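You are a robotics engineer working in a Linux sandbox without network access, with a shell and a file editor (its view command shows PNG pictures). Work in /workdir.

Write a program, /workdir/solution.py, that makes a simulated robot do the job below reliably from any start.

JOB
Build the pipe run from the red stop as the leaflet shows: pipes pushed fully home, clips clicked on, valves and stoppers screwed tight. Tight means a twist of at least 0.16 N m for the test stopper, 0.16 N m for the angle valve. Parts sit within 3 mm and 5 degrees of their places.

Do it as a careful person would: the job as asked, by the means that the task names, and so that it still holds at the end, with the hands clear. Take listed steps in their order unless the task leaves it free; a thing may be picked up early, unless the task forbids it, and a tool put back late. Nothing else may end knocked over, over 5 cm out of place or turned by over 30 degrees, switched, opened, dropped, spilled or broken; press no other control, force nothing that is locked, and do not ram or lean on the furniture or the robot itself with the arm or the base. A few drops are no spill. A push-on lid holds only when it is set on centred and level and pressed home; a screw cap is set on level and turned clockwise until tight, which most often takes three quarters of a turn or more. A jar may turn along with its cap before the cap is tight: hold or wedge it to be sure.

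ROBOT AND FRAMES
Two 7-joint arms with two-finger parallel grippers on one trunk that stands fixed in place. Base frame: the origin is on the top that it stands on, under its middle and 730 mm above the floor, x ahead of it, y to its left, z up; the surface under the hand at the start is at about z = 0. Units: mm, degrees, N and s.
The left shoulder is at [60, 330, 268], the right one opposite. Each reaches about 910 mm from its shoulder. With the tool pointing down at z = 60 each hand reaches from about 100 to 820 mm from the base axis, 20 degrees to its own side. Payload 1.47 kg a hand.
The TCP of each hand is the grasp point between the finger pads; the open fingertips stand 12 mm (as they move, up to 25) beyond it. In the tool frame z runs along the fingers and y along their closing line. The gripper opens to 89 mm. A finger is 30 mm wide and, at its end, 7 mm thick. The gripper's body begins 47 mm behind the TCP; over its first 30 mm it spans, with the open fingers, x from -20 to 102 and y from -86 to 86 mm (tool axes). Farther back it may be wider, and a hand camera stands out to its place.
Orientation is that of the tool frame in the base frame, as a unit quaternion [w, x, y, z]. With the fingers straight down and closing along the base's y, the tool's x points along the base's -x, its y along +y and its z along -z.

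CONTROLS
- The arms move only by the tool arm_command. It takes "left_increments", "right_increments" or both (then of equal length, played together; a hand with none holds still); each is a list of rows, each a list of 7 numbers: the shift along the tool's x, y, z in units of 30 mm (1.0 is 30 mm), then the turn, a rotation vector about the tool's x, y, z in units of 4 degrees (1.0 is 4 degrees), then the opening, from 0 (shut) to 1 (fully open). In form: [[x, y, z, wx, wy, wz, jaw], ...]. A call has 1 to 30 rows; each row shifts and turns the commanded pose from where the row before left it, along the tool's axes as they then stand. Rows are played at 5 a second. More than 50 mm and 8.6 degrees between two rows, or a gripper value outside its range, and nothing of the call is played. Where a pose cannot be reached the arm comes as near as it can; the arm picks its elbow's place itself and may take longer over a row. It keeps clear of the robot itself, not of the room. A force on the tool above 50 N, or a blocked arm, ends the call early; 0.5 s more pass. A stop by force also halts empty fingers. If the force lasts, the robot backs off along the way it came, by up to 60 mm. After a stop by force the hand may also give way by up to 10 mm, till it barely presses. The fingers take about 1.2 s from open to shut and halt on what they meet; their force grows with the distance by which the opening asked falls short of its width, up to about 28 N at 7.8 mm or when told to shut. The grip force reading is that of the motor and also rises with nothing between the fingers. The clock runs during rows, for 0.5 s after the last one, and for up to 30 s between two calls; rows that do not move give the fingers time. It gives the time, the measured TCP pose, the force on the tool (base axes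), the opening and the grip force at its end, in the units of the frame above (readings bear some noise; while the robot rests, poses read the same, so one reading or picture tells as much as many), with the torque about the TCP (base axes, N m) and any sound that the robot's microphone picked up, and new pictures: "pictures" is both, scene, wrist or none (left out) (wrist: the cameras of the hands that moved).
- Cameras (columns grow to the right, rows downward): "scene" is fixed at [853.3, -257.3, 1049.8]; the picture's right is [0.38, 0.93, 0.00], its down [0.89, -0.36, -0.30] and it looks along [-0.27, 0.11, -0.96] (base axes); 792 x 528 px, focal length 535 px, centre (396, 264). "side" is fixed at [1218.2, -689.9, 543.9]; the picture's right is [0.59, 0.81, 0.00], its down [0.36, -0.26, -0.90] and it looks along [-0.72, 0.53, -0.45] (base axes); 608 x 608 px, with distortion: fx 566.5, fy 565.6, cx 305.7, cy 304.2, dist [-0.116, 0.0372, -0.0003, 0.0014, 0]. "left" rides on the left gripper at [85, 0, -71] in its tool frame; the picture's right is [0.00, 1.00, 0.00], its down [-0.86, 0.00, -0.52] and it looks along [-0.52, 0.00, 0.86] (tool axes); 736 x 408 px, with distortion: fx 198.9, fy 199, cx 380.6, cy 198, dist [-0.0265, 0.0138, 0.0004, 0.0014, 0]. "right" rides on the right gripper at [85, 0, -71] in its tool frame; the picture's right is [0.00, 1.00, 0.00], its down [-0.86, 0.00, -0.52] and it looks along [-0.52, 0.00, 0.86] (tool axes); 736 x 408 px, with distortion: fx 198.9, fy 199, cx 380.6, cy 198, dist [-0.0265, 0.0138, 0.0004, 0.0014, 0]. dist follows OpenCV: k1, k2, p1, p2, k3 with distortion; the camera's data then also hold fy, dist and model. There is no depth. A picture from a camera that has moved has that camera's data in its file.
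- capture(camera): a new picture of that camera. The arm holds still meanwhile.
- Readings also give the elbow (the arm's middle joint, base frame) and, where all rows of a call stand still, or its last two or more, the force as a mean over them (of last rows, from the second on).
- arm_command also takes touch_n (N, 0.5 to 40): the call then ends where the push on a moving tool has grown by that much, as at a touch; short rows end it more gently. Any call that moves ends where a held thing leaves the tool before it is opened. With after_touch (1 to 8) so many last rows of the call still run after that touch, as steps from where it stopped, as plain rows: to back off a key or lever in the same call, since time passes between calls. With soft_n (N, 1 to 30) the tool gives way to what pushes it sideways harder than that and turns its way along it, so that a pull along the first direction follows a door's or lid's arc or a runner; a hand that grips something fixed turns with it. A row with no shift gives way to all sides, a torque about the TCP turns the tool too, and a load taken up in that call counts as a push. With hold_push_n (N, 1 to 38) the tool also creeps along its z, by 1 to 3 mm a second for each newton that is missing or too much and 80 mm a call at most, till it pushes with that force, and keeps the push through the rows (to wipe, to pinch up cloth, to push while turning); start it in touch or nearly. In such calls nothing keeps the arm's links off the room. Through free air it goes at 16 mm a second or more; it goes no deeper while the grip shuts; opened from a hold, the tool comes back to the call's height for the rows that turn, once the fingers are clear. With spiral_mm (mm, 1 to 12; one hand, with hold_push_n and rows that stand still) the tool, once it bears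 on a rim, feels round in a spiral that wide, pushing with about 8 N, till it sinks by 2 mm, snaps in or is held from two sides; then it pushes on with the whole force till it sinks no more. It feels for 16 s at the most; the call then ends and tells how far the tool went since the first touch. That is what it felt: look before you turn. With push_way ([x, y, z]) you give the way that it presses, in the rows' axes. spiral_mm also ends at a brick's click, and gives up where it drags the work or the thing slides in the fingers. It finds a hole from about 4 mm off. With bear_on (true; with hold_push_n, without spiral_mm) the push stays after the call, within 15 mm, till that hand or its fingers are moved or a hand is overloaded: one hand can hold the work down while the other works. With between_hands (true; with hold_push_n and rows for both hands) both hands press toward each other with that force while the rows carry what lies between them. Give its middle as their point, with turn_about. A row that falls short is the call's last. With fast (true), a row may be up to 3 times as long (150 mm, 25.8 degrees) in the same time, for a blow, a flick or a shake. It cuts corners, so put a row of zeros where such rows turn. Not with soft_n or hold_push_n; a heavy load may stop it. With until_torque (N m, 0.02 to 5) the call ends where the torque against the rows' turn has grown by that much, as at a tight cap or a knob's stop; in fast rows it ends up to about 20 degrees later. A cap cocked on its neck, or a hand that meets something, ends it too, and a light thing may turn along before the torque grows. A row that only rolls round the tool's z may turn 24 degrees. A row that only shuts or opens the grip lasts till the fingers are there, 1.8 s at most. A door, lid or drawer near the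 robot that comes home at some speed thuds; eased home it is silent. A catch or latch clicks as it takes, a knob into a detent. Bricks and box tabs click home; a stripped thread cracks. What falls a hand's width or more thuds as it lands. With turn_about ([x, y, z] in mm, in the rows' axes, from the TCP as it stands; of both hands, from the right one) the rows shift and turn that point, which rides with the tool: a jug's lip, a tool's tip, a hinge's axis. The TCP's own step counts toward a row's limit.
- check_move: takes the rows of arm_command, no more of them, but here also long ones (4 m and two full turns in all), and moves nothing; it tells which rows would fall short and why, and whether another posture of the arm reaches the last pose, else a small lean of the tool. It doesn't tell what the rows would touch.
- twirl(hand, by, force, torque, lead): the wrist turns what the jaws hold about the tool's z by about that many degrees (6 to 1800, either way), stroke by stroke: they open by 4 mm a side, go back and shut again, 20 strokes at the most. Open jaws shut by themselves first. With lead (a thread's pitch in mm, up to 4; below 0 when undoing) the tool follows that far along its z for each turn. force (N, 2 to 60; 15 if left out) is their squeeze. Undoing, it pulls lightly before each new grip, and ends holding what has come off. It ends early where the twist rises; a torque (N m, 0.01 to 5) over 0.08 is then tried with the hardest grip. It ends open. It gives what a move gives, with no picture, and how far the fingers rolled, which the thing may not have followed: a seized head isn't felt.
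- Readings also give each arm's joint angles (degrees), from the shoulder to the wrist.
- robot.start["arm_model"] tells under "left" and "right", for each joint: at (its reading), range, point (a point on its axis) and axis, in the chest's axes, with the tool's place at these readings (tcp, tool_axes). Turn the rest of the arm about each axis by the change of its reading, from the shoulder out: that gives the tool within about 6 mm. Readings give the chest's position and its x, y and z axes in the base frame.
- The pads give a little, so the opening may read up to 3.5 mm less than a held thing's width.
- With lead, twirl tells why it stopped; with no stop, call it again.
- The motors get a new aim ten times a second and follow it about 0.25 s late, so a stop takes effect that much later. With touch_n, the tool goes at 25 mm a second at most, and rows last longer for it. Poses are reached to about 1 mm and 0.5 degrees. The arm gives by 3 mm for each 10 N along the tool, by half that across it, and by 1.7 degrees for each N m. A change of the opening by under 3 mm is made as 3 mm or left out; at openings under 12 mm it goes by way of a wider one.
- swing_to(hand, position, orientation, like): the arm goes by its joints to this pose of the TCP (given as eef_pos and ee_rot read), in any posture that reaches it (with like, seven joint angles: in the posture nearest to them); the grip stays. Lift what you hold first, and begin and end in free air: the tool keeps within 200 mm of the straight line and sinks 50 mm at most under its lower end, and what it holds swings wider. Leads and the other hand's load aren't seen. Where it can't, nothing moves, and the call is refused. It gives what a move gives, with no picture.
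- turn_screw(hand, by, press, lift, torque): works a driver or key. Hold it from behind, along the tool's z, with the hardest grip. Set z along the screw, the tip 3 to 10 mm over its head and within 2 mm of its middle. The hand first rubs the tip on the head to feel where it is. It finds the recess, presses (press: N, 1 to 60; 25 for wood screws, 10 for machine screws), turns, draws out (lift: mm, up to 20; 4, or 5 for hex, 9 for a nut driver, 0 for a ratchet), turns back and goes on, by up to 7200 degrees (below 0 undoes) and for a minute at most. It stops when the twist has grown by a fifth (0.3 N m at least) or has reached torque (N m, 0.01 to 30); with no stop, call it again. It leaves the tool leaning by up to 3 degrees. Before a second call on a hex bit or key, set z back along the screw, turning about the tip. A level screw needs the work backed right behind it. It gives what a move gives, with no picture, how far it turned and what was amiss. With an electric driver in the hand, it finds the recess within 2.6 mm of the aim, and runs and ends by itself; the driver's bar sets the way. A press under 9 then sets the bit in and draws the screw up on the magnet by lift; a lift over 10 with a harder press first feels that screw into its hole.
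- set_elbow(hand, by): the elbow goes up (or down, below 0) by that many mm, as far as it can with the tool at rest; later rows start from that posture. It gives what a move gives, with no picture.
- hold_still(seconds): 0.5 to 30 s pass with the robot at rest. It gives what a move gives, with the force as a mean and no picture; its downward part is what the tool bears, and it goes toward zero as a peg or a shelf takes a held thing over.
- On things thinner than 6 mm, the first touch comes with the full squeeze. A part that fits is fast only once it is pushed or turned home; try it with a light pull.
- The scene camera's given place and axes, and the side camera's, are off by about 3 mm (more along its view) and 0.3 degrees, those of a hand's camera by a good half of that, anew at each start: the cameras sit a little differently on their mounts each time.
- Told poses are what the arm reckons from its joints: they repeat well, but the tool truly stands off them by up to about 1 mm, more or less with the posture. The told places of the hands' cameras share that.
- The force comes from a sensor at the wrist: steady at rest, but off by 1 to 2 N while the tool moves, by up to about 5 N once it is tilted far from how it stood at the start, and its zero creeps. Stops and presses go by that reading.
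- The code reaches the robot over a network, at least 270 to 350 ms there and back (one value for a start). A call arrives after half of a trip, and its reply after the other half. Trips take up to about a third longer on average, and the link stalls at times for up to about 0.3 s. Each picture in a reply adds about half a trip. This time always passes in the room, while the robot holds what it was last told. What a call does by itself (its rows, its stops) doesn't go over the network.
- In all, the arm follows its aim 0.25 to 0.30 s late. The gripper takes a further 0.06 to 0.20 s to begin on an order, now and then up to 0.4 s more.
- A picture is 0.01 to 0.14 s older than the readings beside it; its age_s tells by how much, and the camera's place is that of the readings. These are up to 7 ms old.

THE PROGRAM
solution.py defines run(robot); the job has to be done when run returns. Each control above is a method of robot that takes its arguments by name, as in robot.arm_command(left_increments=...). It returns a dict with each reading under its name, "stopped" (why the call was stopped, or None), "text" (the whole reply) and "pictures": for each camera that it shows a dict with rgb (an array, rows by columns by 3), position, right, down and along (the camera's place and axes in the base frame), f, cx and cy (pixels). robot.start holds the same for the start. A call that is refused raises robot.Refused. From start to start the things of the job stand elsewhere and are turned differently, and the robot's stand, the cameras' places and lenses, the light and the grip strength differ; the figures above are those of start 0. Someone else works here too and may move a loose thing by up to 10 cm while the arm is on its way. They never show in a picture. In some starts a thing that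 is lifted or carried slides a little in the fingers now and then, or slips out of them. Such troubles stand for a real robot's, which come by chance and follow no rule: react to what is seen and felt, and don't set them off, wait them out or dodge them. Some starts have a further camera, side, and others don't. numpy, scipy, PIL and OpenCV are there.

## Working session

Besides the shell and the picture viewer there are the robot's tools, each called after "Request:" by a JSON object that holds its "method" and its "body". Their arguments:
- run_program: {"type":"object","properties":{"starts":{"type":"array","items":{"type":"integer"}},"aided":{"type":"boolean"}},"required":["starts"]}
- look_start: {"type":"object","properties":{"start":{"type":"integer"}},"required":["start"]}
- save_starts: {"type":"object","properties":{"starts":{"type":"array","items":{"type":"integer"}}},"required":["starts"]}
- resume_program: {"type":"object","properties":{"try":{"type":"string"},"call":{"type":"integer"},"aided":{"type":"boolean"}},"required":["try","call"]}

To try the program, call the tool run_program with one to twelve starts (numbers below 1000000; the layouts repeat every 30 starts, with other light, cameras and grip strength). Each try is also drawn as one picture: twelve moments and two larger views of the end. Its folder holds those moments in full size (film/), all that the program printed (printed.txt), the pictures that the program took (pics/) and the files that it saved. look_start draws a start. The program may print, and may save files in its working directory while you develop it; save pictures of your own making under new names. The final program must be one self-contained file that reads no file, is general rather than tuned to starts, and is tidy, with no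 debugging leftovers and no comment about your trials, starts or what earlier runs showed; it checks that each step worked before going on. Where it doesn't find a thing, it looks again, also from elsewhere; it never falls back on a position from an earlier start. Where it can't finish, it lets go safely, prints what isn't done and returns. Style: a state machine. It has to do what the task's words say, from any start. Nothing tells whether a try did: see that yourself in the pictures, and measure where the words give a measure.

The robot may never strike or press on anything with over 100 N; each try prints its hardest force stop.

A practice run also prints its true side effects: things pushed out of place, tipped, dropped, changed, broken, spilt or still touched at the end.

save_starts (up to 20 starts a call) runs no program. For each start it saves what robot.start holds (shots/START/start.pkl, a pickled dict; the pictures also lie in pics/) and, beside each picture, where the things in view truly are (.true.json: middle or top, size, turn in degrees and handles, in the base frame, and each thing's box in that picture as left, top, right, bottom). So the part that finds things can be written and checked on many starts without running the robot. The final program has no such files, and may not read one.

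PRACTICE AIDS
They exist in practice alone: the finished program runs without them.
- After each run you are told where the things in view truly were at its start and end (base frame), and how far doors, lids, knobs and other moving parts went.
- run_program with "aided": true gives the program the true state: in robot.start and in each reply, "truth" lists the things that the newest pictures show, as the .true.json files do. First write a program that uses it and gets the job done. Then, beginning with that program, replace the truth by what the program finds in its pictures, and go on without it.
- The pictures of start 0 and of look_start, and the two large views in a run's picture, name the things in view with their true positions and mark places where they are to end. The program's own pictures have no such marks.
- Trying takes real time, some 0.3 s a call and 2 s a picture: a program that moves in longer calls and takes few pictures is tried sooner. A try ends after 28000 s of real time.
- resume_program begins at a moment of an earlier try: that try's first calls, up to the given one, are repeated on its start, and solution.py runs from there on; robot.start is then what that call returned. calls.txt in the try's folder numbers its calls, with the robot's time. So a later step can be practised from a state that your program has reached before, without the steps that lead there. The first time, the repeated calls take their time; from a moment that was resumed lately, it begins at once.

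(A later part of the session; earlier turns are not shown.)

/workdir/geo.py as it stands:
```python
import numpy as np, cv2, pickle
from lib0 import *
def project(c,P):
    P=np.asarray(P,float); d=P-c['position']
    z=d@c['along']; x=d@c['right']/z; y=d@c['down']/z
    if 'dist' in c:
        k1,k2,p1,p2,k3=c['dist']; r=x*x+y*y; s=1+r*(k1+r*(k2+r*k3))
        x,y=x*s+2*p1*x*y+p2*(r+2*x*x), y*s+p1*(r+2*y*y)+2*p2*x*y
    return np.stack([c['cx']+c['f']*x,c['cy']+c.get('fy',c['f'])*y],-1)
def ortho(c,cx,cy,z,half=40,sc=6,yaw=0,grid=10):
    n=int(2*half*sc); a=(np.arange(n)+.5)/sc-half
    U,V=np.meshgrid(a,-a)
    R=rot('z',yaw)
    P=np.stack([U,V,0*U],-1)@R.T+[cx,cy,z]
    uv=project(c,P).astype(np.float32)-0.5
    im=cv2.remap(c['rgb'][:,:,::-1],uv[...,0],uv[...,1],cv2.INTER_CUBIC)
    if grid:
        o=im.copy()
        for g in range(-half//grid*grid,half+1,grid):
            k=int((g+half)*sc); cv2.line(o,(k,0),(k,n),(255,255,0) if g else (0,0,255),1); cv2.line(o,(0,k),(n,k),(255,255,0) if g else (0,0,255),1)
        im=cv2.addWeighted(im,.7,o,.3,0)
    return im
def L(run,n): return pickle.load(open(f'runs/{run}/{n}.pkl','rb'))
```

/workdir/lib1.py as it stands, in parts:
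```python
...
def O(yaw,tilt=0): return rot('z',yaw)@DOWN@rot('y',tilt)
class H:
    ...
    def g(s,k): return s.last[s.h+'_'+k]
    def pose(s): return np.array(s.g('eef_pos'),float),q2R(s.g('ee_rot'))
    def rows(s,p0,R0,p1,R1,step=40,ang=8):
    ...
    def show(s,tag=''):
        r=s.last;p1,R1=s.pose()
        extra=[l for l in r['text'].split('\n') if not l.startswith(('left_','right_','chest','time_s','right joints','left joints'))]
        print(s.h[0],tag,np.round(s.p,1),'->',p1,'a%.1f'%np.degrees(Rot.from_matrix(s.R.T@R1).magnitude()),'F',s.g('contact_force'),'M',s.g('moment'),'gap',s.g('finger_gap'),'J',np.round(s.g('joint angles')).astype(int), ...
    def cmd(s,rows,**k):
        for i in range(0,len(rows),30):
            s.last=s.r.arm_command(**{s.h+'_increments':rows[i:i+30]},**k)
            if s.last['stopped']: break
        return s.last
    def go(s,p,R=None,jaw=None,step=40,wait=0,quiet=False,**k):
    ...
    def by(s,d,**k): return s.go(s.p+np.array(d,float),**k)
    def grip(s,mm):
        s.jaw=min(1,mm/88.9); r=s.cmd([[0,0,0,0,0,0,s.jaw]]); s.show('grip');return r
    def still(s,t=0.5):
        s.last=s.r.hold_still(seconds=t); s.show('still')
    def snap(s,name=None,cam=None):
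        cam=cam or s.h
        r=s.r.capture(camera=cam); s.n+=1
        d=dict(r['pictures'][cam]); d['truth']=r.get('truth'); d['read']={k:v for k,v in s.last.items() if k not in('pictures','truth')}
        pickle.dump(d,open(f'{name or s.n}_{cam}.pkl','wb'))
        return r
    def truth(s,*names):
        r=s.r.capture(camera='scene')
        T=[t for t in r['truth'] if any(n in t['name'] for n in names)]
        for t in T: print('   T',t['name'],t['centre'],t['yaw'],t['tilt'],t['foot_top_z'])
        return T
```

View /workdir/v/a.png

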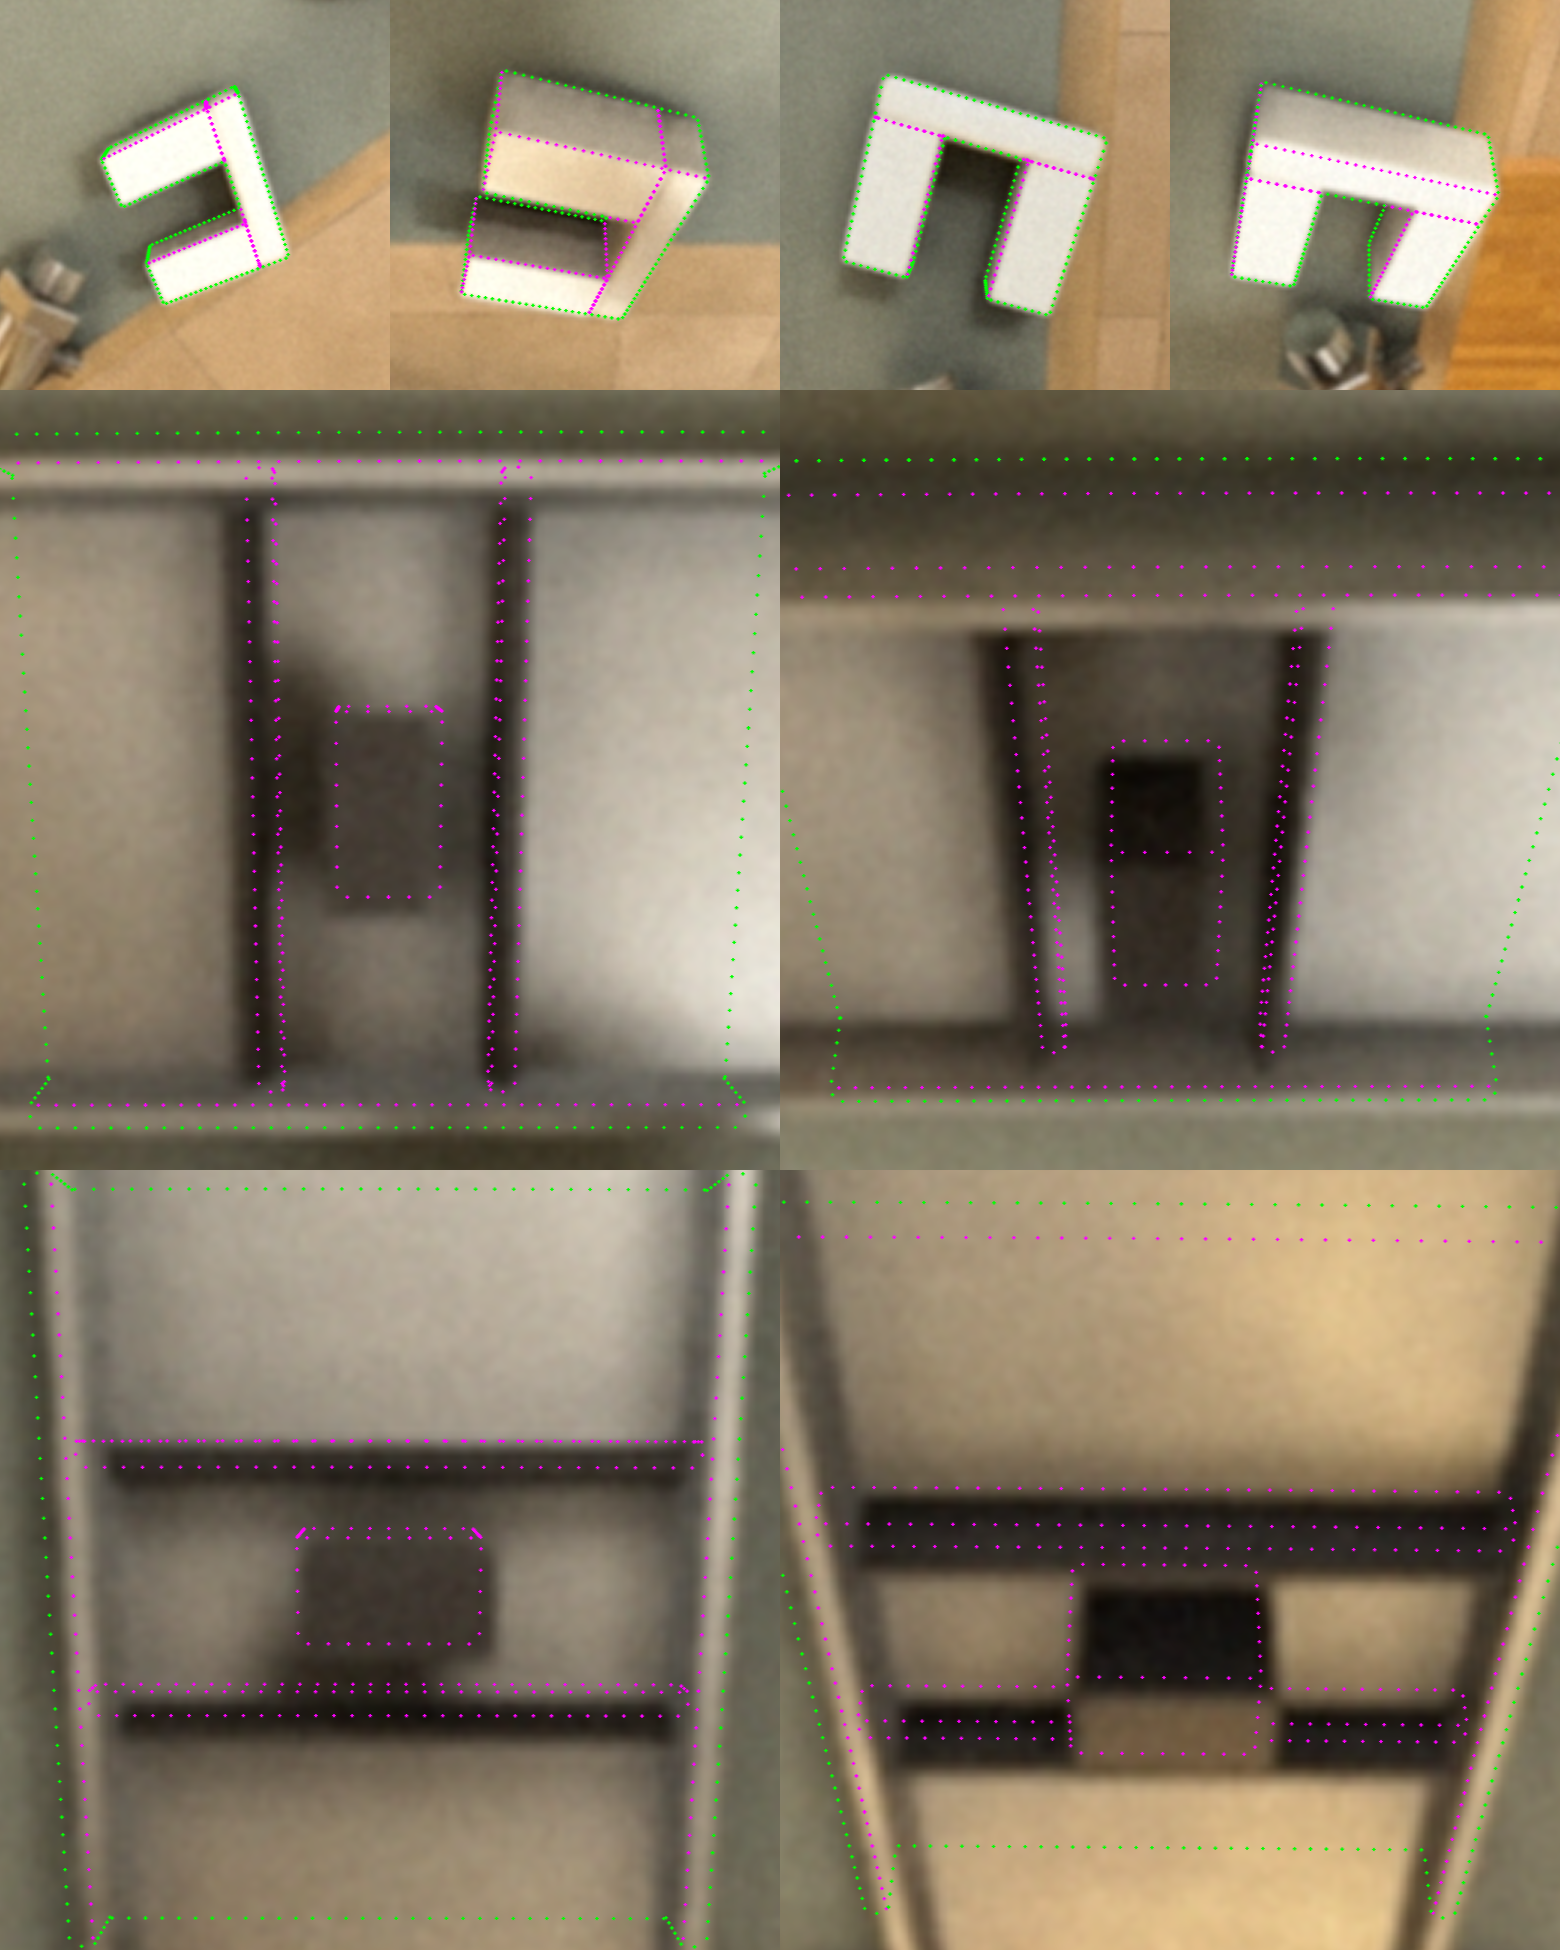

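```bash
cd /workdir; cat >> lib1.py <<'E'
def turn(h,p,y0,y1,tilt0=0,tilt1=0):
    n=max(1,int(np.ceil(abs(y1-y0)/60))); p0=h.p.copy(); rows=[]; pa,Ra=h.p,h.R
    for i in range(1,n+1):
        pb=p0+(np.array(p,float)-p0)*i/n; Rb=O(y0+(y1-y0)*i/n,tilt0+(tilt1-tilt0)*i/n)
        rows+=h.rows(pa,Ra,pb,Rb); pa,Ra=pb,Rb
    h.cmd(rows); h.p,h.R=pa,Ra; h.show('turn')
def fine(h,p,tol=.35,n=5):
    p=np.array(p,float); h.go(p,wait=1,quiet=True)
    for i in range(n):
        e=p-h.pose()[0]
        if np.abs(e[:2]).max()<tol and abs(e[2])<2*tol: break
        h.go(h.p+e*.8,wait=1,quiet=True)
    h.show(f'fine{i}')
def U(a): return np.array([np.cos(np.radians(a)),np.sin(np.radians(a)),0])
Z=np.array([0,0,1.])
E
cat lib1.py > solution.py; cat >> solution.py <<'E'
def run(robot):
    l=H(robot,'left'); r=H(robot,'right')
    l.go([400,450,350],O(60))
    e=np.array([388,-320,0])-6*U(-129)
    r.jaw=50/88.9
    turn(r,e+Z*250,0,-129); r.go(e+Z*110); fine(r,e+Z*65); r.grip(0); r.by([0,0,50]); r.snap('elbow_held')
    turn(r,[465,-206,115],-129,-270); fine(r,[465,-206,88]); r.snap('elbow_over')
    r.by([0,0,-25],step=1.5,touch_n=4); r.by([0,0,.5]); r.by([0,-8,0],step=1,touch_n=4); r.grip(45); r.by([0,0,60]); r.truth('elbow'); r.snap('elbow_in')
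    r.jaw=35/88.9
    turn(r,[560,-155,110],-270,-270); fine(r,[560,-155,45]); r.grip(0); r.by([0,0,40]); r.snap('pipe_held')
    r.go([465,-180+47.5+6,85]); fine(r,[465,-180+47.5+6,55]); r.snap('pipe_over')
    for i in range(10):
        r.by([0,-3,0],step=1,touch_n=25); 
        if r.last['stopped']: break
    r.snap('pipe_in'); r.truth('pipe','elbow')
E
```

```text
(no output)
```

Request:
{"method": "run_program", "body": {"starts": [1], "aided": true}}

```text
start 1: the program ran to its end; ended at 71 s after 47 calls; force stops 0; side effects: run pipe1 is still touched; picture: runs/007_start1/film.png
truly, at the start (base frame, mm): brass elbow middle [388.0, -320.0, 35.0], turned -129.0 degrees; copper pipe middle [560.0, -155.0, 27.0], turned 90.0 degrees; brass tee middle [609.0, -393.0, 35.0], turned 14.0 degrees; copper pipe middle [560.0, -20.0, 27.0], turned 90.0 degrees; brass tee middle [684.0, 224.0, 35.0], turned 72.0 degrees; copper pipe middle [560.0, 115.0, 27.0], turned 90.0 degrees; brass elbow middle [398.0, 259.0, 35.0], turned -71.0 degrees; pipe clip middle [697.0, -86.0, 20.0], turned -72.0 degrees; pipe clip middle [644.0, 131.0, 20.0], turned 122.0 degrees; pipe clip middle [516.0, 272.0, 20.0], turned 43.0 degrees; test stopper middle [658.0, -278.0, 26.0], turned 117.0 degrees; angle valve middle [698.0, -152.0, 25.0], turned 23.0 degrees; angle valve middle [524.0, 356.0, 25.0], turned 72.0 degrees; test stopper middle [671.0, -10.0, 26.0], turned 33.0 degrees; leaflet middle [222.0, -22.0, 133.0], turned 93.0 degrees; mounting rail middle [465.0, -20.0, 23.0], turned 90.0 degrees
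truly, at the end (base frame, mm): brass elbow middle [466.0, -207.0, 41.0], turned 90.0 degrees; copper pipe middle [465.0, -147.0, 41.0], turned 91.0 degrees; brass tee middle [609.0, -393.0, 35.0], turned 14.0 degrees; copper pipe middle [560.0, -20.0, 27.0], turned 90.0 degrees; brass tee middle [684.0, 224.0, 35.0], turned 72.0 degrees; copper pipe middle [560.0, 115.0, 27.0], turned 90.0 degrees; brass elbow middle [398.0, 259.0, 35.0], turned -71.0 degrees; pipe clip middle [697.0, -86.0, 20.0], turned -72.0 degrees; pipe clip middle [644.0, 131.0, 20.0], turned 122.0 degrees; pipe clip middle [516.0, 272.0, 20.0], turned 43.0 degrees; test stopper middle [658.0, -278.0, 26.0], turned 117.0 degrees; angle valve middle [698.0, -152.0, 25.0], turned 23.0 degrees; angle valve middle [524.0, 356.0, 25.0], turned 72.0 degrees; test stopper middle [671.0, -10.0, 26.0], turned 33.0 degrees; mounting rail middle [465.0, -21.0, 23.0], turned 90.0 degrees; pipe run job board middle [535.0, -20.0, 14.0], turned 90.0 degrees
 20  26  -1 114   1  40 109] t 43.8 
r go [ 560. -155.   85.] -> [ 559.8 -154.8   86.4] a0.1 F [0.2, -0.3, 0.1] M [0.03, 0.03, 0.0] gap 14.8 J [ 20  22  -1 113   1  45 109] t 45.0 
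r go [ 465.  -126.5   85. ] -> [ 464.1 -126.    85.3] a0.1 F [-0.3, 0.1, -0.1] M [-0.02, -0.03, 0.0] gap 14.8 J [ 26   9   1 131   0  39 117] t 46.9 
r fine4 [ 465.8 -127.2   55. ] -> [ 465.8 -126.8   54.8] a0.2 F [0.1, 0.1, -0.1] M [-0.01, 0.02, 0.0] gap 14.8 J [ 26  14   1 132   0  34 117] t 54.5 
r go [ 465.8 -130.2   55. ] -> [ 465.3 -129.1   54.8] a0.2 F [0.1, 0.0, -0.2] M [0.01, 0.02, 0.0] gap 14.8 J [ 25  13   1 132   0  34 116] t 56.5 
r go [ 465.8 -133.2   55. ] -> [ 465.2 -133.1   55.4] a0.2 F [0.2, -0.2, -0.2] M [0.03, 0.03, -0.01] gap 14.8 J [ 25  13   1 133   0  34 116] t 58.0 
r go [ 465.8 -136.2   55. ] -> [ 466.1 -135.2   55.2] a0.1 F [0.1, -0.1, 0.0] M [0.01, 0.02, 0.0] gap 14.8 J [ 25  13   1 133   0  34 116] t 59.5 
r go [ 465.8 -139.2   55. ] -> [ 465.6 -136.1   56.2] a0.4 F [0.1, 4.3, 0.7] M [0.05, -0.02, 0.0] gap 14.8 J [ 25  13   1 133   0  34 115] t 61.0 
r go [ 465.8 -142.2   55. ] -> [ 465.6 -137.9   56. ] a0.4 F [-0.8, 5.8, 1.3] M [0.04, 0.0, -0.03] gap 14.8 J [ 24  13   1 133   0  34 115] t 62.4 
r go [ 465.8 -145.2   55. ] -> [ 465.5 -139.6   57.1] a0.4 F [-1.4, 8.0, 2.0] M [0.05, 0.01, -0.05] gap 14.8 J [ 24  12   1 133   0  34 114] t 63.9 
r go [ 465.8 -148.2   55. ] -> [ 465.4 -140.8   57.7] a0.6 F [-1.2, 10.1, 2.7] M [0.05, 0.05, -0.06] gap 14.8 J [ 24  12   1 134   0  34 115] t 65.4 
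r go [ 465.8 -151.2   55. ] -> [ 465.5 -142.5   58.1] a0.7 F [-1.8, 12.3, 3.2] M [0.05, 0.06, -0.08] gap 14.8 J [ 24  12   1 134   0  34 114] t 66.8 
r go [ 465.8 -154.2   55. ] -> [ 465.2 -145.1   58.8] a0.8 F [-1.2, 13.0, 3.8] M [0.07, 0.06, -0.05] gap 14.8 J [ 24  12   0 134   0  34 114] t 68.3 
r go [ 465.8 -157.2   55. ] -> [ 465.3 -146.9   59.4] a1.0 F [-1.2, 14.4, 3.6] M [0.21, 0.04, -0.04] gap 14.8 J [ 24  11   1 135   0  33 113] t 69.8 
   T brass elbow [466.0, -207.0, 41.0] 90.0 6 [16.0, 67.0]
   T copper pipe [465.0, -147.0, 41.0] 91.0 4 [32.0, 49.0]
   T copper pipe [560.0, -20.0, 27.0] 90.0 4 [19.0, 34.0]
   T copper pipe [560.0, 115.0, 27.0] 90.0 4 [19.0, 34.0]
   T brass elbow [398.0, 259.0, 35.0] -71.0 0 [12.0, 58.0]
   T pipe clip [697.0, -86.0, 20.0] -72.0 90 [12.0, 28.0]
   T pipe clip [644.0, 131.0, 20.0] 122.0 90 [12.0, 28.0]
   T pipe clip [516.0, 272.0, 20.0] 43.0 90 [12.0, 28.0]
   T pipe run job board [535.0, -20.0, 14.0] 90.0 0 [0.0, 28.0]
```

```bash
cd /workdir; cat > pr <<'E'
#!/bin/bash
cat runs/$(ls runs | tail -1)/printed.txt | sed 's/the force on the tool changed by as much as was asked.*got/TOUCH/; s/ (right hand)//; s/ (left hand)//; s/  */ /g' | cut -c1-${1:-300}
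E
chmod +x pr; ./pr | head -24
```

```text
l go [400. 450. 350.] -> [399.8 450.1 349.7] a0.3 F [-0.1, -0.4, -0.6] M [0.04, -0.03, 0.0] gap 88.9 J [ 43 -36 -44 118 -25 90 -114] t 2.4 
r turn [ 391.8 -315.3 250. ] -> [ 392. -315.5 249.6] a0.2 F [0.2, 0.1, 0.2] M [-0.01, 0.03, 0.01] gap 50.0 J [ 24 -30 -18 140 -9 69 -40] t 7.0 
r go [ 391.8 -315.3 110. ] -> [ 391.9 -315.7 109.4] a0.4 F [0.2, 0.0, 0.3] M [0.0, 0.02, 0.01] gap 50.0 J [ 24 -16 -22 154 -9 42 -42] t 8.7 
r fine0 [ 391.8 -315.3 65. ] -> [ 391.8 -315.2 64.9] a0.2 F [0.1, 0.2, 0.3] M [-0.03, 0.01, 0.0] gap 50.0 J [ 25 -8 -23 156 -6 31 -44] t 10.2 
r grip [ 391.8 -315.3 65. ] -> [ 391.9 -315.3 65.1] a0.1 F [0.2, 0.4, 0.5] M [-0.01, -0.04, 0.01] gap 26.6 J [ 25 -8 -23 157 -6 31 -44] t 11.8 
r go [ 391.8 -315.3 115. ] -> [ 391.5 -315.1 114.8] a0.1 F [0.3, -0.2, -1.2] M [0.04, 0.04, -0.01] gap 26.6 J [ 23 -17 -21 154 -9 42 -41] t 13.1 
r turn [ 465. -206. 115.] -> [ 465.5 -205.5 114.5] a0.2 F [-0.1, 0.1, -1.2] M [-0.01, -0.01, 0.0] gap 26.6 J [ 19 1 -2 136 0 43 107] t 18.1 
r fine4 [ 465. -206.3 88.6] -> [ 465.4 -205.7 88.2] a0.1 F [-0.1, 0.0, -1.3] M [0.0, -0.01, 0.0] gap 26.6 J [ 19 4 -2 137 0 38 107] t 25.6 
r go [ 465. -206.3 63.6] -> [ 465.7 -205.7 69. ] a0.2 F [-0.1, 0.1, 0.9] M [0.04, 0.05, 0.01] gap 26.6 J [ 19 7 -2 138 0 35 106] t 30.2 stopped in row 16: TOUCH
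r go [ 465.7 -205.7 69.5] -> [ 465.4 -205.9 69.3] a0.2 F [0.1, -0.3, -1.1] M [0.05, 0.02, 0.0] gap 26.6 J [ 19 7 -2 138 0 35 107] t 31.2 
r go [ 465.7 -213.7 69.5] -> [ 465.5 -211.2 69.5] a0.2 F [0.1, -0.2, -1.1] M [0.03, 0.02, 0.0] gap 26.6 J [ 18 7 -2 138 0 35 106] t 33.8 stopped in row 8: TOUCH
r grip [ 465.5 -211.2 69.5] -> [ 465.6 -211. 69.5] a0.2 F [-0.1, 0.1, 0.1] M [-0.01, -0.01, 0.0] gap 45.4 J [ 18 7 -2 138 0 35 106] t 35.3 
r go [ 465.5 -211.2 129.5] -> [ 465. -211.2 129.8] a0.2 F [0.1, 0.0, 0.0] M [0.01, 0.03, 0.0] gap 45.4 J [ 18 -1 -2 136 0 45 106] t 36.6 
 T brass elbow [465.0, -205.0, 39.0] 90.0 0 [16.0, 62.0]
 T brass elbow [398.0, 259.0, 35.0] -71.0 0 [12.0, 58.0]
r turn [ 560. -155. 110.] -> [ 559.8 -155.4 111.1] a0.1 F [0.1, 0.3, 0.2] M [-0.04, 0.02, 0.0] gap 35.3 J [ 20 19 -1 112 0 48 109] t 39.9 
r fine0 [ 560. -155. 45.] -> [ 560.3 -155.2 45.5] a0.1 F [0.2, 0.1, 0.1] M [-0.01, 0.03, 0.0] gap 35.3 J [ 20 26 -1 114 1 40 109] t 42.1 
r grip [ 560. -155. 45.] -> [ 560.2 -155.2 45.2] a0.2 F [0.2, -0.2, 0.1] M [0.04, 0.04, 0.01] gap 14.8 J [ 20 26 -1 114 1 40 109] t 43.8 
r go [ 560. -155. 85.] -> [ 559.8 -154.8 86.4] a0.1 F [0.2, -0.3, 0.1] M [0.03, 0.03, 0.0] gap 14.8 J [ 20 22 -1 113 1 45 109] t 45.0 
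r go [ 465. -126.5 85. ] -> [ 464.1 -126. 85.3] a0.1 F [-0.3, 0.1, -0.1] M [-0.02, -0.03, 0.0] gap 14.8 J [ 26 9 1 131 0 39 117] t 46.9 
r fine4 [ 465.8 -127.2 55. ] -> [ 465.8 -126.8 54.8] a0.2 F [0.1, 0.1, -0.1] M [-0.01, 0.02, 0.0] gap 14.8 J [ 26 14 1 132 0 34 117] t 54.5 
r go [ 465.8 -130.2 55. ] -> [ 465.3 -129.1 54.8] a0.2 F [0.1, 0.0, -0.2] M [0.01, 0.02, 0.0] gap 14.8 J [ 25 13 1 132 0 34 116] t 56.5 
r go [ 465.8 -133.2 55. ] -> [ 465.2 -133.1 55.4] a0.2 F [0.2, -0.2, -0.2] M [0.03, 0.03, -0.01] gap 14.8 J [ 25 13 1 133 0 34 116] t 58.0 
r go [ 465.8 -136.2 55. ] -> [ 466.1 -135.2 55.2] a0.1 F [0.1, -0.1, 0.0] M [0.01, 0.02, 0.0] gap 14.8 J [ 25 13 1 133 0 34 116] t 59.5 
```

```bash
cd /workdir; tail -22 runs/007_start1/calls.txt | tr '\n' ';'; cat lib1.py > solution.py; cat >> solution.py <<'E'
def run(robot):
    r=H(robot,'right'); r.jaw=0; r.show()
    r.go([465,-126.5,54.5],O(-270)); r.go([465,-134,54.3],step=2); 
    r.go([465,-155,53],step=1,wait=2)
    r.still(); r.truth('copper','elbow')
    r.by([0,-2,0],step=1,wait=2);r.truth('copper','elbow')
    r.by([0,-2,0],step=1,wait=2)
    r.by([0,-2,0],step=1,wait=2)
    r.by([0,0,0],step=1,wait=2)
    r.by([0,0,0],step=1,wait=2)
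    r.snap('pipe_in');r.truth('copper','elbow')
    r.grip(30); r.by([0,0,50]); r.truth('copper','elbow'); r.snap('pipe_done')
    r.go([500,-300,100]); r.grip(0); r.go([500,-300,45]); r.by([0,0,-12],step=1,touch_n=3)
    for i in range(4): r.by([0,0,-1.5],wait=2)
    r.by([0,0,0],wait=2)
    r.by([0,0,3],wait=2)
    r.by([0,0,30],wait=2)
E
```

```text
26 45.0 s arm_command;27 45.3 s capture;28 46.9 s arm_command;29 48.2 s arm_command;30 49.5 s arm_command;31 50.7 s arm_command;32 52.0 s arm_command;33 53.3 s arm_command;34 54.5 s arm_command;35 54.9 s capture;36 56.5 s arm_command;37 58.0 s arm_command;38 59.5 s arm_command;39 61.0 s arm_command;40 62.4 s arm_command;41 63.9 s arm_command;42 65.4 s arm_command;43 66.8 s arm_command;44 68.3 s arm_command;45 69.8 s arm_command;46 70.1 s capture;47 70.6 s capture;
```

Request:
{"method": "resume_program", "body": {"try": "runs/007_start1", "call": 34, "aided": true}}

```text
start 1: the program ran to its end; ended at 97 s after 28 calls; force stops 0; side effects: none; picture: runs/008_start1/film.png
truly, at the start (base frame, mm): brass elbow middle [388.0, -320.0, 35.0], turned -129.0 degrees; copper pipe middle [560.0, -155.0, 27.0], turned 90.0 degrees; brass tee middle [609.0, -393.0, 35.0], turned 14.0 degrees; copper pipe middle [560.0, -20.0, 27.0], turned 90.0 degrees; brass tee middle [684.0, 224.0, 35.0], turned 72.0 degrees; copper pipe middle [560.0, 115.0, 27.0], turned 90.0 degrees; brass elbow middle [398.0, 259.0, 35.0], turned -71.0 degrees; pipe clip middle [697.0, -86.0, 20.0], turned -72.0 degrees; pipe clip middle [644.0, 131.0, 20.0], turned 122.0 degrees; pipe clip middle [516.0, 272.0, 20.0], turned 43.0 degrees; test stopper middle [658.0, -278.0, 26.0], turned 117.0 degrees; angle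 valve middle [698.0, -152.0, 25.0], turned 23.0 degrees; angle valve middle [524.0, 356.0, 25.0], turned 72.0 degrees; test stopper middle [671.0, -10.0, 26.0], turned 33.0 degrees; leaflet middle [222.0, -22.0, 133.0], turned 93.0 degrees; mounting rail middle [465.0, -20.0, 23.0], turned 90.0 degrees
truly, at the end (base frame, mm): brass elbow middle [466.0, -205.0, 39.0], turned 90.0 degrees; copper pipe middle [466.0, -151.0, 36.0], turned 90.0 degrees; brass tee middle [609.0, -393.0, 35.0], turned 14.0 degrees; copper pipe middle [560.0, -20.0, 27.0], turned 90.0 degrees; brass tee middle [684.0, 224.0, 35.0], turned 72.0 degrees; copper pipe middle [560.0, 115.0, 27.0], turned 90.0 degrees; brass elbow middle [398.0, 259.0, 35.0], turned -71.0 degrees; pipe clip middle [697.0, -87.0, 20.0], turned -69.0 degrees; pipe clip middle [644.0, 131.0, 20.0], turned 120.0 degrees; pipe clip middle [516.0, 272.0, 20.0], turned 41.0 degrees; test stopper middle [658.0, -278.0, 26.0], turned 117.0 degrees; angle valve middle [698.0, -153.0, 25.0], turned 23.0 degrees; angle valve middle [524.0, 356.0, 25.0], turned 72.0 degrees; test stopper middle [671.0, -10.0, 26.0], turned 33.0 degrees; mounting rail middle [465.0, -21.0, 23.0], turned 90.0 degrees; pipe run job board middle [535.0, -20.0, 14.0], turned 90.0 degrees
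7.0] 90.0 4 [18.0, 35.0]
   T copper pipe [560.0, 115.0, 27.0] 90.0 4 [19.0, 35.0]
   T brass elbow [398.0, 259.0, 35.0] -71.0 0 [12.0, 58.0]
r grip [ 465. -161.   53.] -> [ 465.2 -151.9   56. ] a1.5 F [0.4, 0.3, 0.2] M [-0.06, 0.06, 0.0] gap 30.2 J [ 23  11   0 136   1  32 112] t 76.4 
r go [ 465. -161.  103.] -> [ 464.1 -162.1  102.8] a0.5 F [0.6, -0.4, 0.0] M [0.06, 0.09, -0.01] gap 30.2 J [ 23   5   0 134   0  41 113] t 77.7 
   T brass elbow [466.0, -205.0, 39.0] 90.0 0 [16.0, 62.0]
   T copper pipe [466.0, -151.0, 36.0] 90.0 3 [28.0, 44.0]
   T copper pipe [560.0, -20.0, 27.0] 90.0 4 [18.0, 35.0]
   T copper pipe [560.0, 115.0, 27.0] 90.0 4 [18.0, 35.0]
   T brass elbow [398.0, 259.0, 35.0] -71.0 0 [12.0, 58.0]
r go [ 500. -300.  100.] -> [ 498.7 -302.4   98.8] a0.4 F [0.2, 0.4, 0.2] M [-0.08, 0.03, 0.0] gap 30.2 J [ 12   6  -9 134   1  40  93] t 80.4 
r grip [ 500. -300.  100.] -> [ 498.4 -301.    98.9] a0.4 F [0.1, 0.3, 0.1] M [-0.04, 0.01, 0.0] gap 0.0 J [ 12   6  -9 134   1  40  93] t 82.1 
r go [ 500. -300.   45.] -> [ 499.4 -301.3   43.6] a0.4 F [0.2, 0.2, 0.3] M [-0.03, 0.03, 0.0] gap 0.0 J [ 12  13  -8 135   3  32  92] t 83.3 
r go [ 500. -300.   33.] -> [ 499.7 -301.6   36.5] a0.4 F [-0.3, -0.3, 0.6] M [0.02, 0.04, 0.01] gap 0.0 J [ 12  14  -8 135   4  30  92] t 86.2 stopped in row 10 (right hand): the force on the tool changed by as much as was asked; the commanded pose now lies on the row's line, as far along as the tool got
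r go [ 499.7 -301.6   35. ] -> [ 499.7 -301.6   36.5] a0.0 F [-0.9, -0.2, 2.5] M [0.04, 0.06, 0.02] gap 0.0 J [ 12  14  -8 135   4  30  91] t 87.7 
r go [ 499.7 -301.6   33.5] -> [ 499.8 -301.6   36.5] a0.1 F [-3.2, -0.6, 7.4] M [0.07, 0.12, 0.02] gap 0.0 J [ 12  14  -8 135   4  30  91] t 89.2 
r go [ 499.7 -301.6   32. ] -> [ 499.8 -301.6   36.5] a0.1 F [-4.1, -0.6, 9.6] M [0.06, 0.19, 0.01] gap 0.0 J [ 12  14  -8 135   4  30  91] t 90.7 
r go [ 499.7 -301.6   30.5] -> [ 499.8 -301.6   36.5] a0.1 F [-6.5, -0.5, 14.3] M [0.02, 0.23, 0.02] gap 0.0 J [ 12  14  -8 135   4  30  91] t 92.1 
r go [ 499.7 -301.6   30.5] -> [ 499.8 -301.6   36.5] a0.1 F [-6.4, -0.8, 14.3] M [0.07, 0.25, 0.01] gap 0.0 J [ 12  14  -8 135   4  30  91] t 93.6 
r go [ 499.7 -301.6   33.5] -> [ 499.8 -301.6   36.5] a0.1 F [-1.4, 0.0, 6.3] M [0.06, 0.08, 0.0] gap 0.0 J [ 12  14  -8 135   4  30  91] t 95.0 
r go [ 499.7 -301.6   63.5] -> [ 498.7 -301.9   63.7] a0.0 F [0.3, 0.1, 0.0] M [-0.01, 0.06, 0.0] gap 0.0 J [ 12  10  -8 135   2  35  92] t 96.5
```

```bash
cd /workdir; ./pr | grep -v "T copper pipe \[560\|T brass elbow \[398" | head -12
```

```text
r [ 465.8 -126.8 54.9] -> [ 465.8 -126.8 54.9] a0.0 F [0.1, 0.1, -0.1] M [-0.01, 0.02, 0.0] gap 14.8 J [ 26 14 1 132 0 34 117] t 54.5 
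r go [ 465. -126.5 54.5] -> [ 464.5 -126.1 54.7] a0.6 F [0.3, 0.3, -0.2] M [-0.04, 0.04, 0.0] gap 14.8 J [ 26 13 1 133 0 34 118] t 55.6 
r go [ 465. -134. 54.3] -> [ 464.5 -134.4 54.4] a0.6 F [0.1, -0.3, 0.0] M [0.03, 0.01, 0.0] gap 14.8 J [ 25 13 1 133 0 33 117] t 57.5 
r go [ 465. -155. 53.] -> [ 465.4 -149. 55.4] a1.0 F [-0.5, 10.9, 2.9] M [0.16, 0.02, -0.02] gap 14.8 J [ 24 12 0 135 0 32 114] t 63.1 
r still [ 465. -155. 53.] -> [ 465.4 -149. 55.4] a1.0 F [-0.5, 11.2, 2.9] M [0.1, 0.0, -0.02] gap 14.8 J [ 24 12 0 135 0 32 114] t 64.5 
 T brass elbow [465.0, -205.0, 39.0] 90.0 1 [16.0, 63.0]
 T copper pipe [466.0, -149.0, 37.0] 90.0 4 [28.0, 45.0]
r go [ 465. -157. 53.] -> [ 465.3 -150.2 55.9] a1.0 F [-0.1, 11.5, 2.9] M [0.16, 0.02, 0.0] gap 14.8 J [ 23 12 0 135 0 32 113] t 66.7 
 T brass elbow [466.0, -206.0, 40.0] 90.0 2 [16.0, 63.0]
 T copper pipe [466.0, -150.0, 37.0] 90.0 4 [29.0, 46.0]
r go [ 465. -159. 53.] -> [ 465.2 -151.7 55.7] a1.2 F [-0.4, 12.6, 3.1] M [0.15, 0.02, -0.01] gap 14.8 J [ 23 11 0 135 1 32 113] t 68.8 
r go [ 465. -161. 53.] -> [ 465.2 -151.9 56. ] a1.4 F [-0.2, 16.8, 3.4] M [0.26, 0.02, -0.04] gap 14.8 J [ 23 11 0 136 1 32 112] t 70.5 
```

```bash
cd /workdir; ./pr | grep -v "T copper pipe \[560\|T brass elbow \[398" | sed -n 13,18p; cat > /tmp/d.py <<'E'
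import sys; sys.path.insert(0,'/workdir')
from geo import *
a=[L('007_start1',f'{j}_right')['rgb'][:,:,::-1] for j in ('elbow_held','elbow_over','pipe_held','pipe_over')]+[L('008_start1',f'{j}_right')['rgb'][:,:,::-1] for j in ('pipe_in','pipe_done')]
a=[cv2.resize(x[100:380,250:510],None,fx=2,fy=2,interpolation=cv2.INTER_CUBIC) for x in a]
cv2.imwrite('v/a.png',np.vstack([np.hstack(a[:3]),np.hstack(a[3:])]))
E
python3 /tmp/d.py
```

```text
r go [ 465. -161. 53.] -> [ 465.1 -152. 56. ] a1.4 F [0.1, 16.4, 3.6] M [0.29, 0.05, -0.02] gap 14.8 J [ 23 11 0 136 1 32 112] t 72.0 
r go [ 465. -161. 53.] -> [ 465.2 -152. 56. ] a1.4 F [-0.2, 16.5, 3.5] M [0.28, 0.0, -0.03] gap 14.8 J [ 23 11 0 136 1 32 112] t 73.5 
 T brass elbow [466.0, -206.0, 40.0] 90.0 2 [16.0, 63.0]
 T copper pipe [466.0, -152.0, 38.0] 90.0 4 [29.0, 46.0]
r grip [ 465. -161. 53.] -> [ 465.2 -151.9 56. ] a1.5 F [0.4, 0.3, 0.2] M [-0.06, 0.06, 0.0] gap 30.2 J [ 23 11 0 136 1 32 112] t 76.4 
r go [ 465. -161. 103.] -> [ 464.1 -162.1 102.8] a0.5 F [0.6, -0.4, 0.0] M [0.06, 0.09, -0.01] gap 30.2 J [ 23 5 0 134 0 41 113] t 77.7 
```

View /workdir/v/a.png

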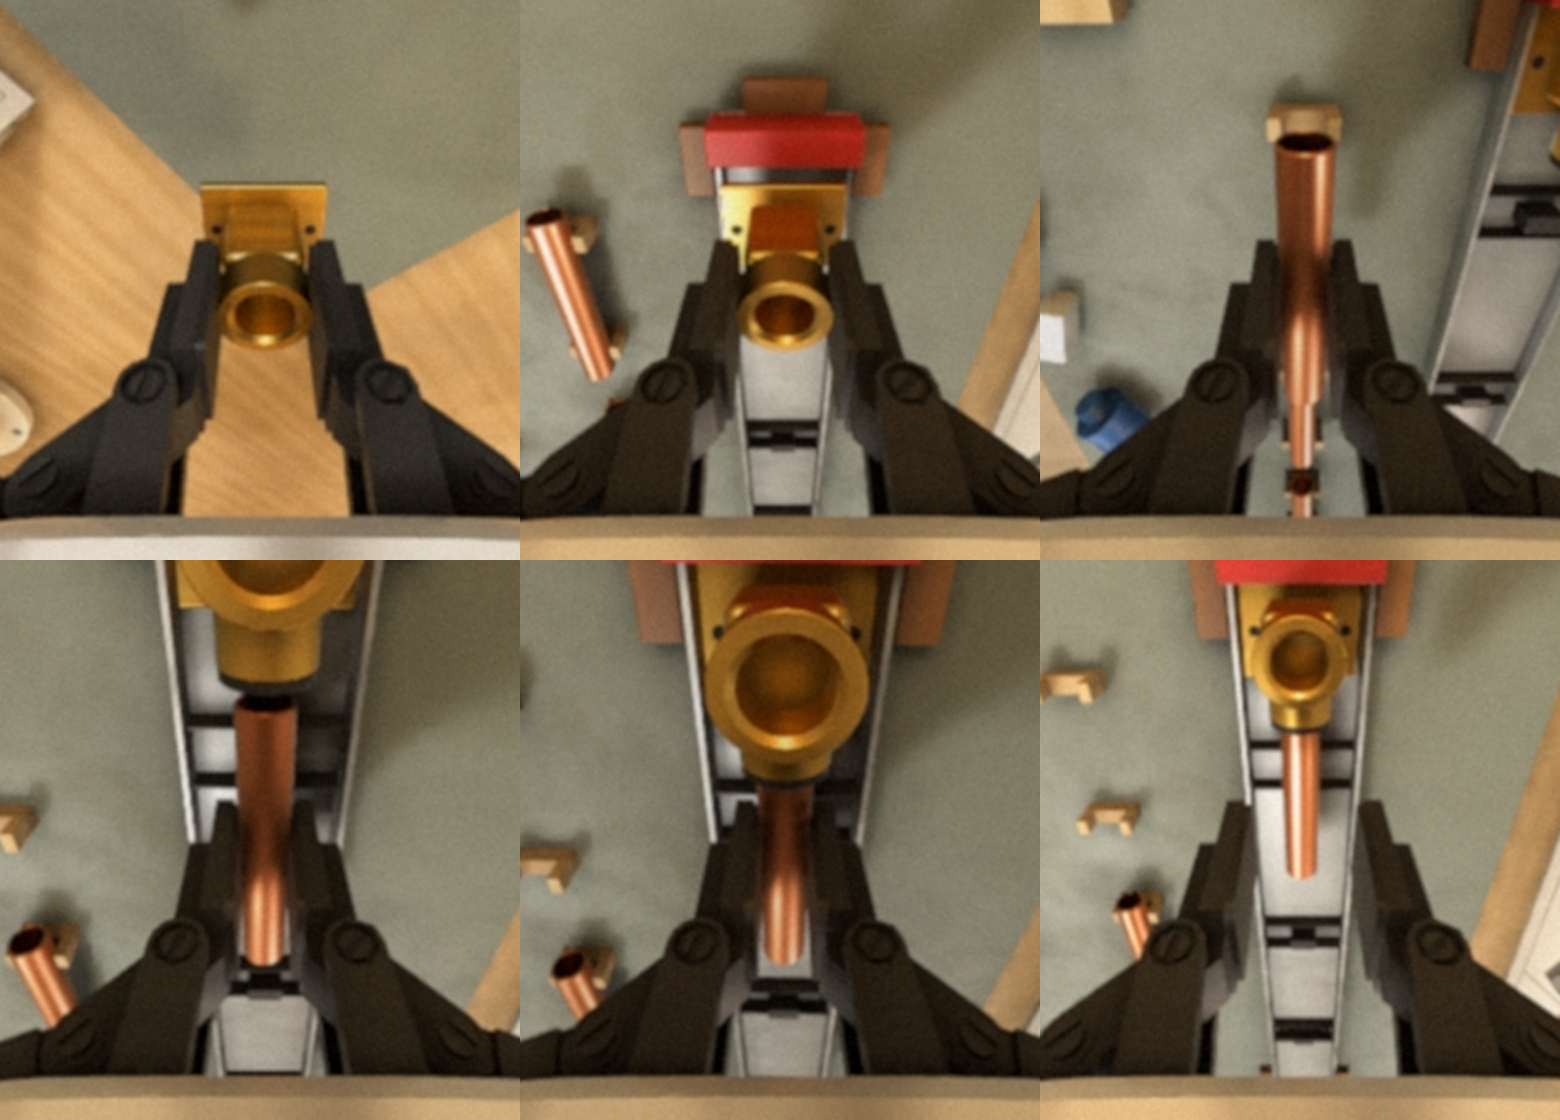

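```bash
cd /workdir; cat runs/008_start1/calls.txt | tail -16 | tr '\n' ';'; cat lib1.py > solution.py; cat >> solution.py <<'E'
def fit(h,c,y0,y1,y2,yc,name):
    h.jaw=50/88.9
    turn(h,c+Z*130,y0,y1); fine(h,c+Z*62); h.grip(0); h.by([0,0,55])
    turn(h,[465.3,yc+22,117],y1,y2); fine(h,[465.3,yc+22,80]); h.snap(name+'_over')
    h.by([0,0,-25],step=1.5,touch_n=4); h.by([0,0,-.5])
    h.by([0,-6,0],step=1,wait=2)
    for i in range(10):
        h.by([0,-3,0],step=1,wait=2)
        if h.g('contact_force')[1]>28: break
    h.truth('brass','copper'); h.snap(name+'_in')
    h.go([h.p[0],h.pose()[0][1],h.p[2]]); h.grip(45); h.by([0,0,60]); h.truth('brass','copper')
def pipe(h,ys,y0,y1,yc):
    h.jaw=35/88.9
    turn(h,[560,ys,110],y0,y1); fine(h,[560,ys,45]); h.grip(0); h.by([0,0,45])
    h.go([465.3,yc+23,90]); fine(h,[465.3,yc+23,54.5]); h.go([465.3,yc+14,54],step=2)
    h.go([465.3,yc-3,52],step=1,wait=2)
    for i in range(6):
        h.by([0,-3,-.5],step=1,wait=2)
        if h.g('contact_force')[1]>28: break
    h.truth('brass','copper')
    h.go([h.p[0],h.pose()[0][1],54]); h.grip(30); h.by([0,0,60]); h.truth('brass','copper')
def run(robot):
    r=H(robot,'right'); r.jaw=30/89; r.show()
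    l=H(robot,'left')
    r.go([465,-160,125],O(-270))
    fit(r,np.array([609,-393,0.]),-270,-166,-90,-92,'tee1')
    pipe(r,-20,-90,-90,-32.5)
    r.go([450,-400,250])
    l.last=r.last
    l.go([550,300,200])
    fit(l,np.array([684,224,0.]),60,72,90,27,'tee2')
    pipe(l,115,90,90,86.5)
    fit(l,np.array([398,259,0.])-6*U(-71),90,109,90,146,'elbow2')
    l.by([0,-100,30]); l.snap('all')
E
sed -i "s/for t in T: print('   T',t\['name'\]/for t in T:\n            if abs(t['centre'][0]-465)<10: print('   T',t['name']/" solution.py lib1.py; python3 -m py_compile solution.py
```

```text
47 74.3 s capture;48 76.4 s arm_command;49 77.7 s arm_command;50 78.0 s capture;51 78.5 s capture;52 80.4 s arm_command;53 82.1 s arm_command;54 83.3 s arm_command;55 86.2 s arm_command;56 87.7 s arm_command;57 89.2 s arm_command;58 90.7 s arm_command;59 92.1 s arm_command;60 93.6 s arm_command;61 95.0 s arm_command;62 96.5 s arm_command;
```

Request:
{"method": "resume_program", "body": {"try": "runs/008_start1", "call": 51, "aided": true}}

```text
start 1: the program ran to its end; ended at 317 s after 151 calls; force stops 0; side effects: none; picture: runs/009_start1/film.png
truly, at the start (base frame, mm): brass elbow middle [388.0, -320.0, 35.0], turned -129.0 degrees; copper pipe middle [560.0, -155.0, 27.0], turned 90.0 degrees; brass tee middle [609.0, -393.0, 35.0], turned 14.0 degrees; copper pipe middle [560.0, -20.0, 27.0], turned 90.0 degrees; brass tee middle [684.0, 224.0, 35.0], turned 72.0 degrees; copper pipe middle [560.0, 115.0, 27.0], turned 90.0 degrees; brass elbow middle [398.0, 259.0, 35.0], turned -71.0 degrees; pipe clip middle [697.0, -86.0, 20.0], turned -72.0 degrees; pipe clip middle [644.0, 131.0, 20.0], turned 122.0 degrees; pipe clip middle [516.0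, 272.0, 20.0], turned 43.0 degrees; test stopper middle [658.0, -278.0, 26.0], turned 117.0 degrees; angle valve middle [698.0, -152.0, 25.0], turned 23.0 degrees; angle valve middle [524.0, 356.0, 25.0], turned 72.0 degrees; test stopper middle [671.0, -10.0, 26.0], turned 33.0 degrees; leaflet middle [222.0, -22.0, 133.0], turned 93.0 degrees; mounting rail middle [465.0, -20.0, 23.0], turned 90.0 degrees
truly, at the end (base frame, mm): brass elbow middle [469.0, -227.0, 40.0], turned 90.0 degrees; copper pipe middle [469.0, -173.0, 36.0], turned 91.0 degrees; brass tee middle [468.0, -113.0, 39.0], turned 91.0 degrees; copper pipe middle [468.0, -54.0, 36.0], turned 90.0 degrees; brass tee middle [467.0, 6.0, 39.0], turned 90.0 degrees; copper pipe middle [467.0, 66.0, 36.0], turned 91.0 degrees; brass elbow middle [466.0, 119.0, 39.0], turned -89.0 degrees; pipe clip middle [699.0, -105.0, 20.0], turned -85.0 degrees; pipe clip middle [644.0, 112.0, 20.0], turned 133.0 degrees; pipe clip middle [516.0, 252.0, 20.0], turned 60.0 degrees; test stopper middle [662.0, -294.0, 26.0], turned 106.0 degrees; angle valve middle [701.0, -171.0, 25.0], turned 24.0 degrees; angle valve middle [523.0, 336.0, 25.0], turned 72.0 degrees; test stopper middle [673.0, -29.0, 26.0], turned 33.0 degrees; mounting rail middle [467.0, -43.0, 23.0], turned 90.0 degrees; pipe run job board middle [537.0, -42.0, 14.0], turned 90.0 degrees
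truly, parts that move: kitchen scale tare button slides from 0 (shut) to 2 (open) mm: -0 at the start, -0 to -0 on the way, -0 at the end
2   41  -44] t 296.3 
l go [465.2 150.1  70.6] -> [466.4 152.3  70.4] a0.0 F [-0.4, 3.2, -1.0] M [-0.02, -0.01, -0.05] gap 24.1 J [ 140  -23 -116  132  -32   42  -43] t 298.2 
l go [465.2 147.1  70.6] -> [466.4 151.6  70.5] a0.7 F [-0.8, 8.6, 0.0] M [0.07, 0.02, -0.09] gap 24.1 J [ 141  -23 -116  132  -32   42  -42] t 300.1 
l go [465.2 144.1  70.6] -> [466.5 150.9  69.6] a0.9 F [-2.1, 11.6, 0.9] M [0.17, 0.1, -0.09] gap 24.1 J [ 141  -23 -117  132  -32   43  -42] t 301.9 
l go [465.2 141.1  70.6] -> [466.5 149.8  70. ] a1.2 F [-1.3, 14.2, 0.2] M [0.25, 0.07, -0.1] gap 24.1 J [ 142  -23 -117  131  -32   43  -42] t 303.8 
l go [465.2 138.1  70.6] -> [466.5 144.   69.7] a0.9 F [-1.2, 10.0, 0.1] M [0.22, 0.04, -0.05] gap 24.1 J [ 143  -24 -117  131  -33   43  -41] t 305.7 
l go [465.2 135.1  70.6] -> [466.5 143.7  69.6] a1.2 F [-1.2, 15.7, 0.4] M [0.22, 0.08, -0.08] gap 24.1 J [ 143  -24 -117  131  -33   43  -40] t 307.5 
l go [465.2 132.1  70.6] -> [466.6 143.4  69. ] a1.5 F [-2.9, 18.2, 1.5] M [0.27, 0.1, -0.08] gap 24.1 J [ 143  -24 -118  130  -33   44  -40] t 309.4 
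   T brass elbow [469.0, -228.0, 40.0] 90.0 4 [16.0, 65.0]
   T copper pipe [469.0, -174.0, 38.0] 90.0 4 [30.0, 46.0]
   T brass tee [468.0, -114.0, 40.0] 90.0 1 [17.0, 64.0]
   T copper pipe [468.0, -55.0, 36.0] 90.0 7 [27.0, 45.0]
   T brass tee [467.0, 5.0, 39.0] 90.0 0 [16.0, 62.0]
   T copper pipe [467.0, 64.0, 36.0] 90.0 9 [27.0, 46.0]
   T brass elbow [467.0, 118.0, 41.0] -90.0 4 [16.0, 66.0]
l go [465.2 143.4  70.6] -> [465.7 144.6  70.3] a0.5 F [0.0, 2.4, -1.9] M [0.12, -0.03, 0.01] gap 24.1 J [ 141  -24 -116  132  -33   42  -41] t 311.5 
l grip [465.2 143.4  70.6] -> [465.9 143.6  70.4] a0.4 F [0.0, -0.4, -0.3] M [0.06, -0.01, -0.02] gap 45.7 J [ 142  -24 -116  131  -33   42  -41] t 313.0 
l go [465.2 143.4 130.6] -> [466.  143.7 130.5] a0.3 F [0.2, 0.2, -0.4] M [-0.01, 0.03, -0.01] gap 45.7 J [ 129  -15 -102  130  -20   49  -50] t 314.3 
   T brass elbow [469.0, -227.0, 40.0] 90.0 2 [16.0, 63.0]
   T copper pipe [469.0, -173.0, 36.0] 91.0 4 [28.0, 45.0]
   T brass tee [468.0, -113.0, 39.0] 91.0 0 [16.0, 62.0]
   T copper pipe [468.0, -54.0, 36.0] 90.0 7 [27.0, 45.0]
   T brass tee [467.0, 6.0, 39.0] 90.0 0 [16.0, 62.0]
   T copper pipe [467.0, 66.0, 36.0] 91.0 9 [27.0, 45.0]
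   T brass elbow [466.0, 119.0, 39.0] -89.0 0 [16.0, 62.0]
l go [465.2  43.4 160.6] -> [466.6  43.4 159.6] a0.4 F [0.3, 0.4, -0.4] M [-0.06, 0.04, -0.02] gap 45.7 J [ 153  -23 -112  116  -25   58  -36] t 316.3
```

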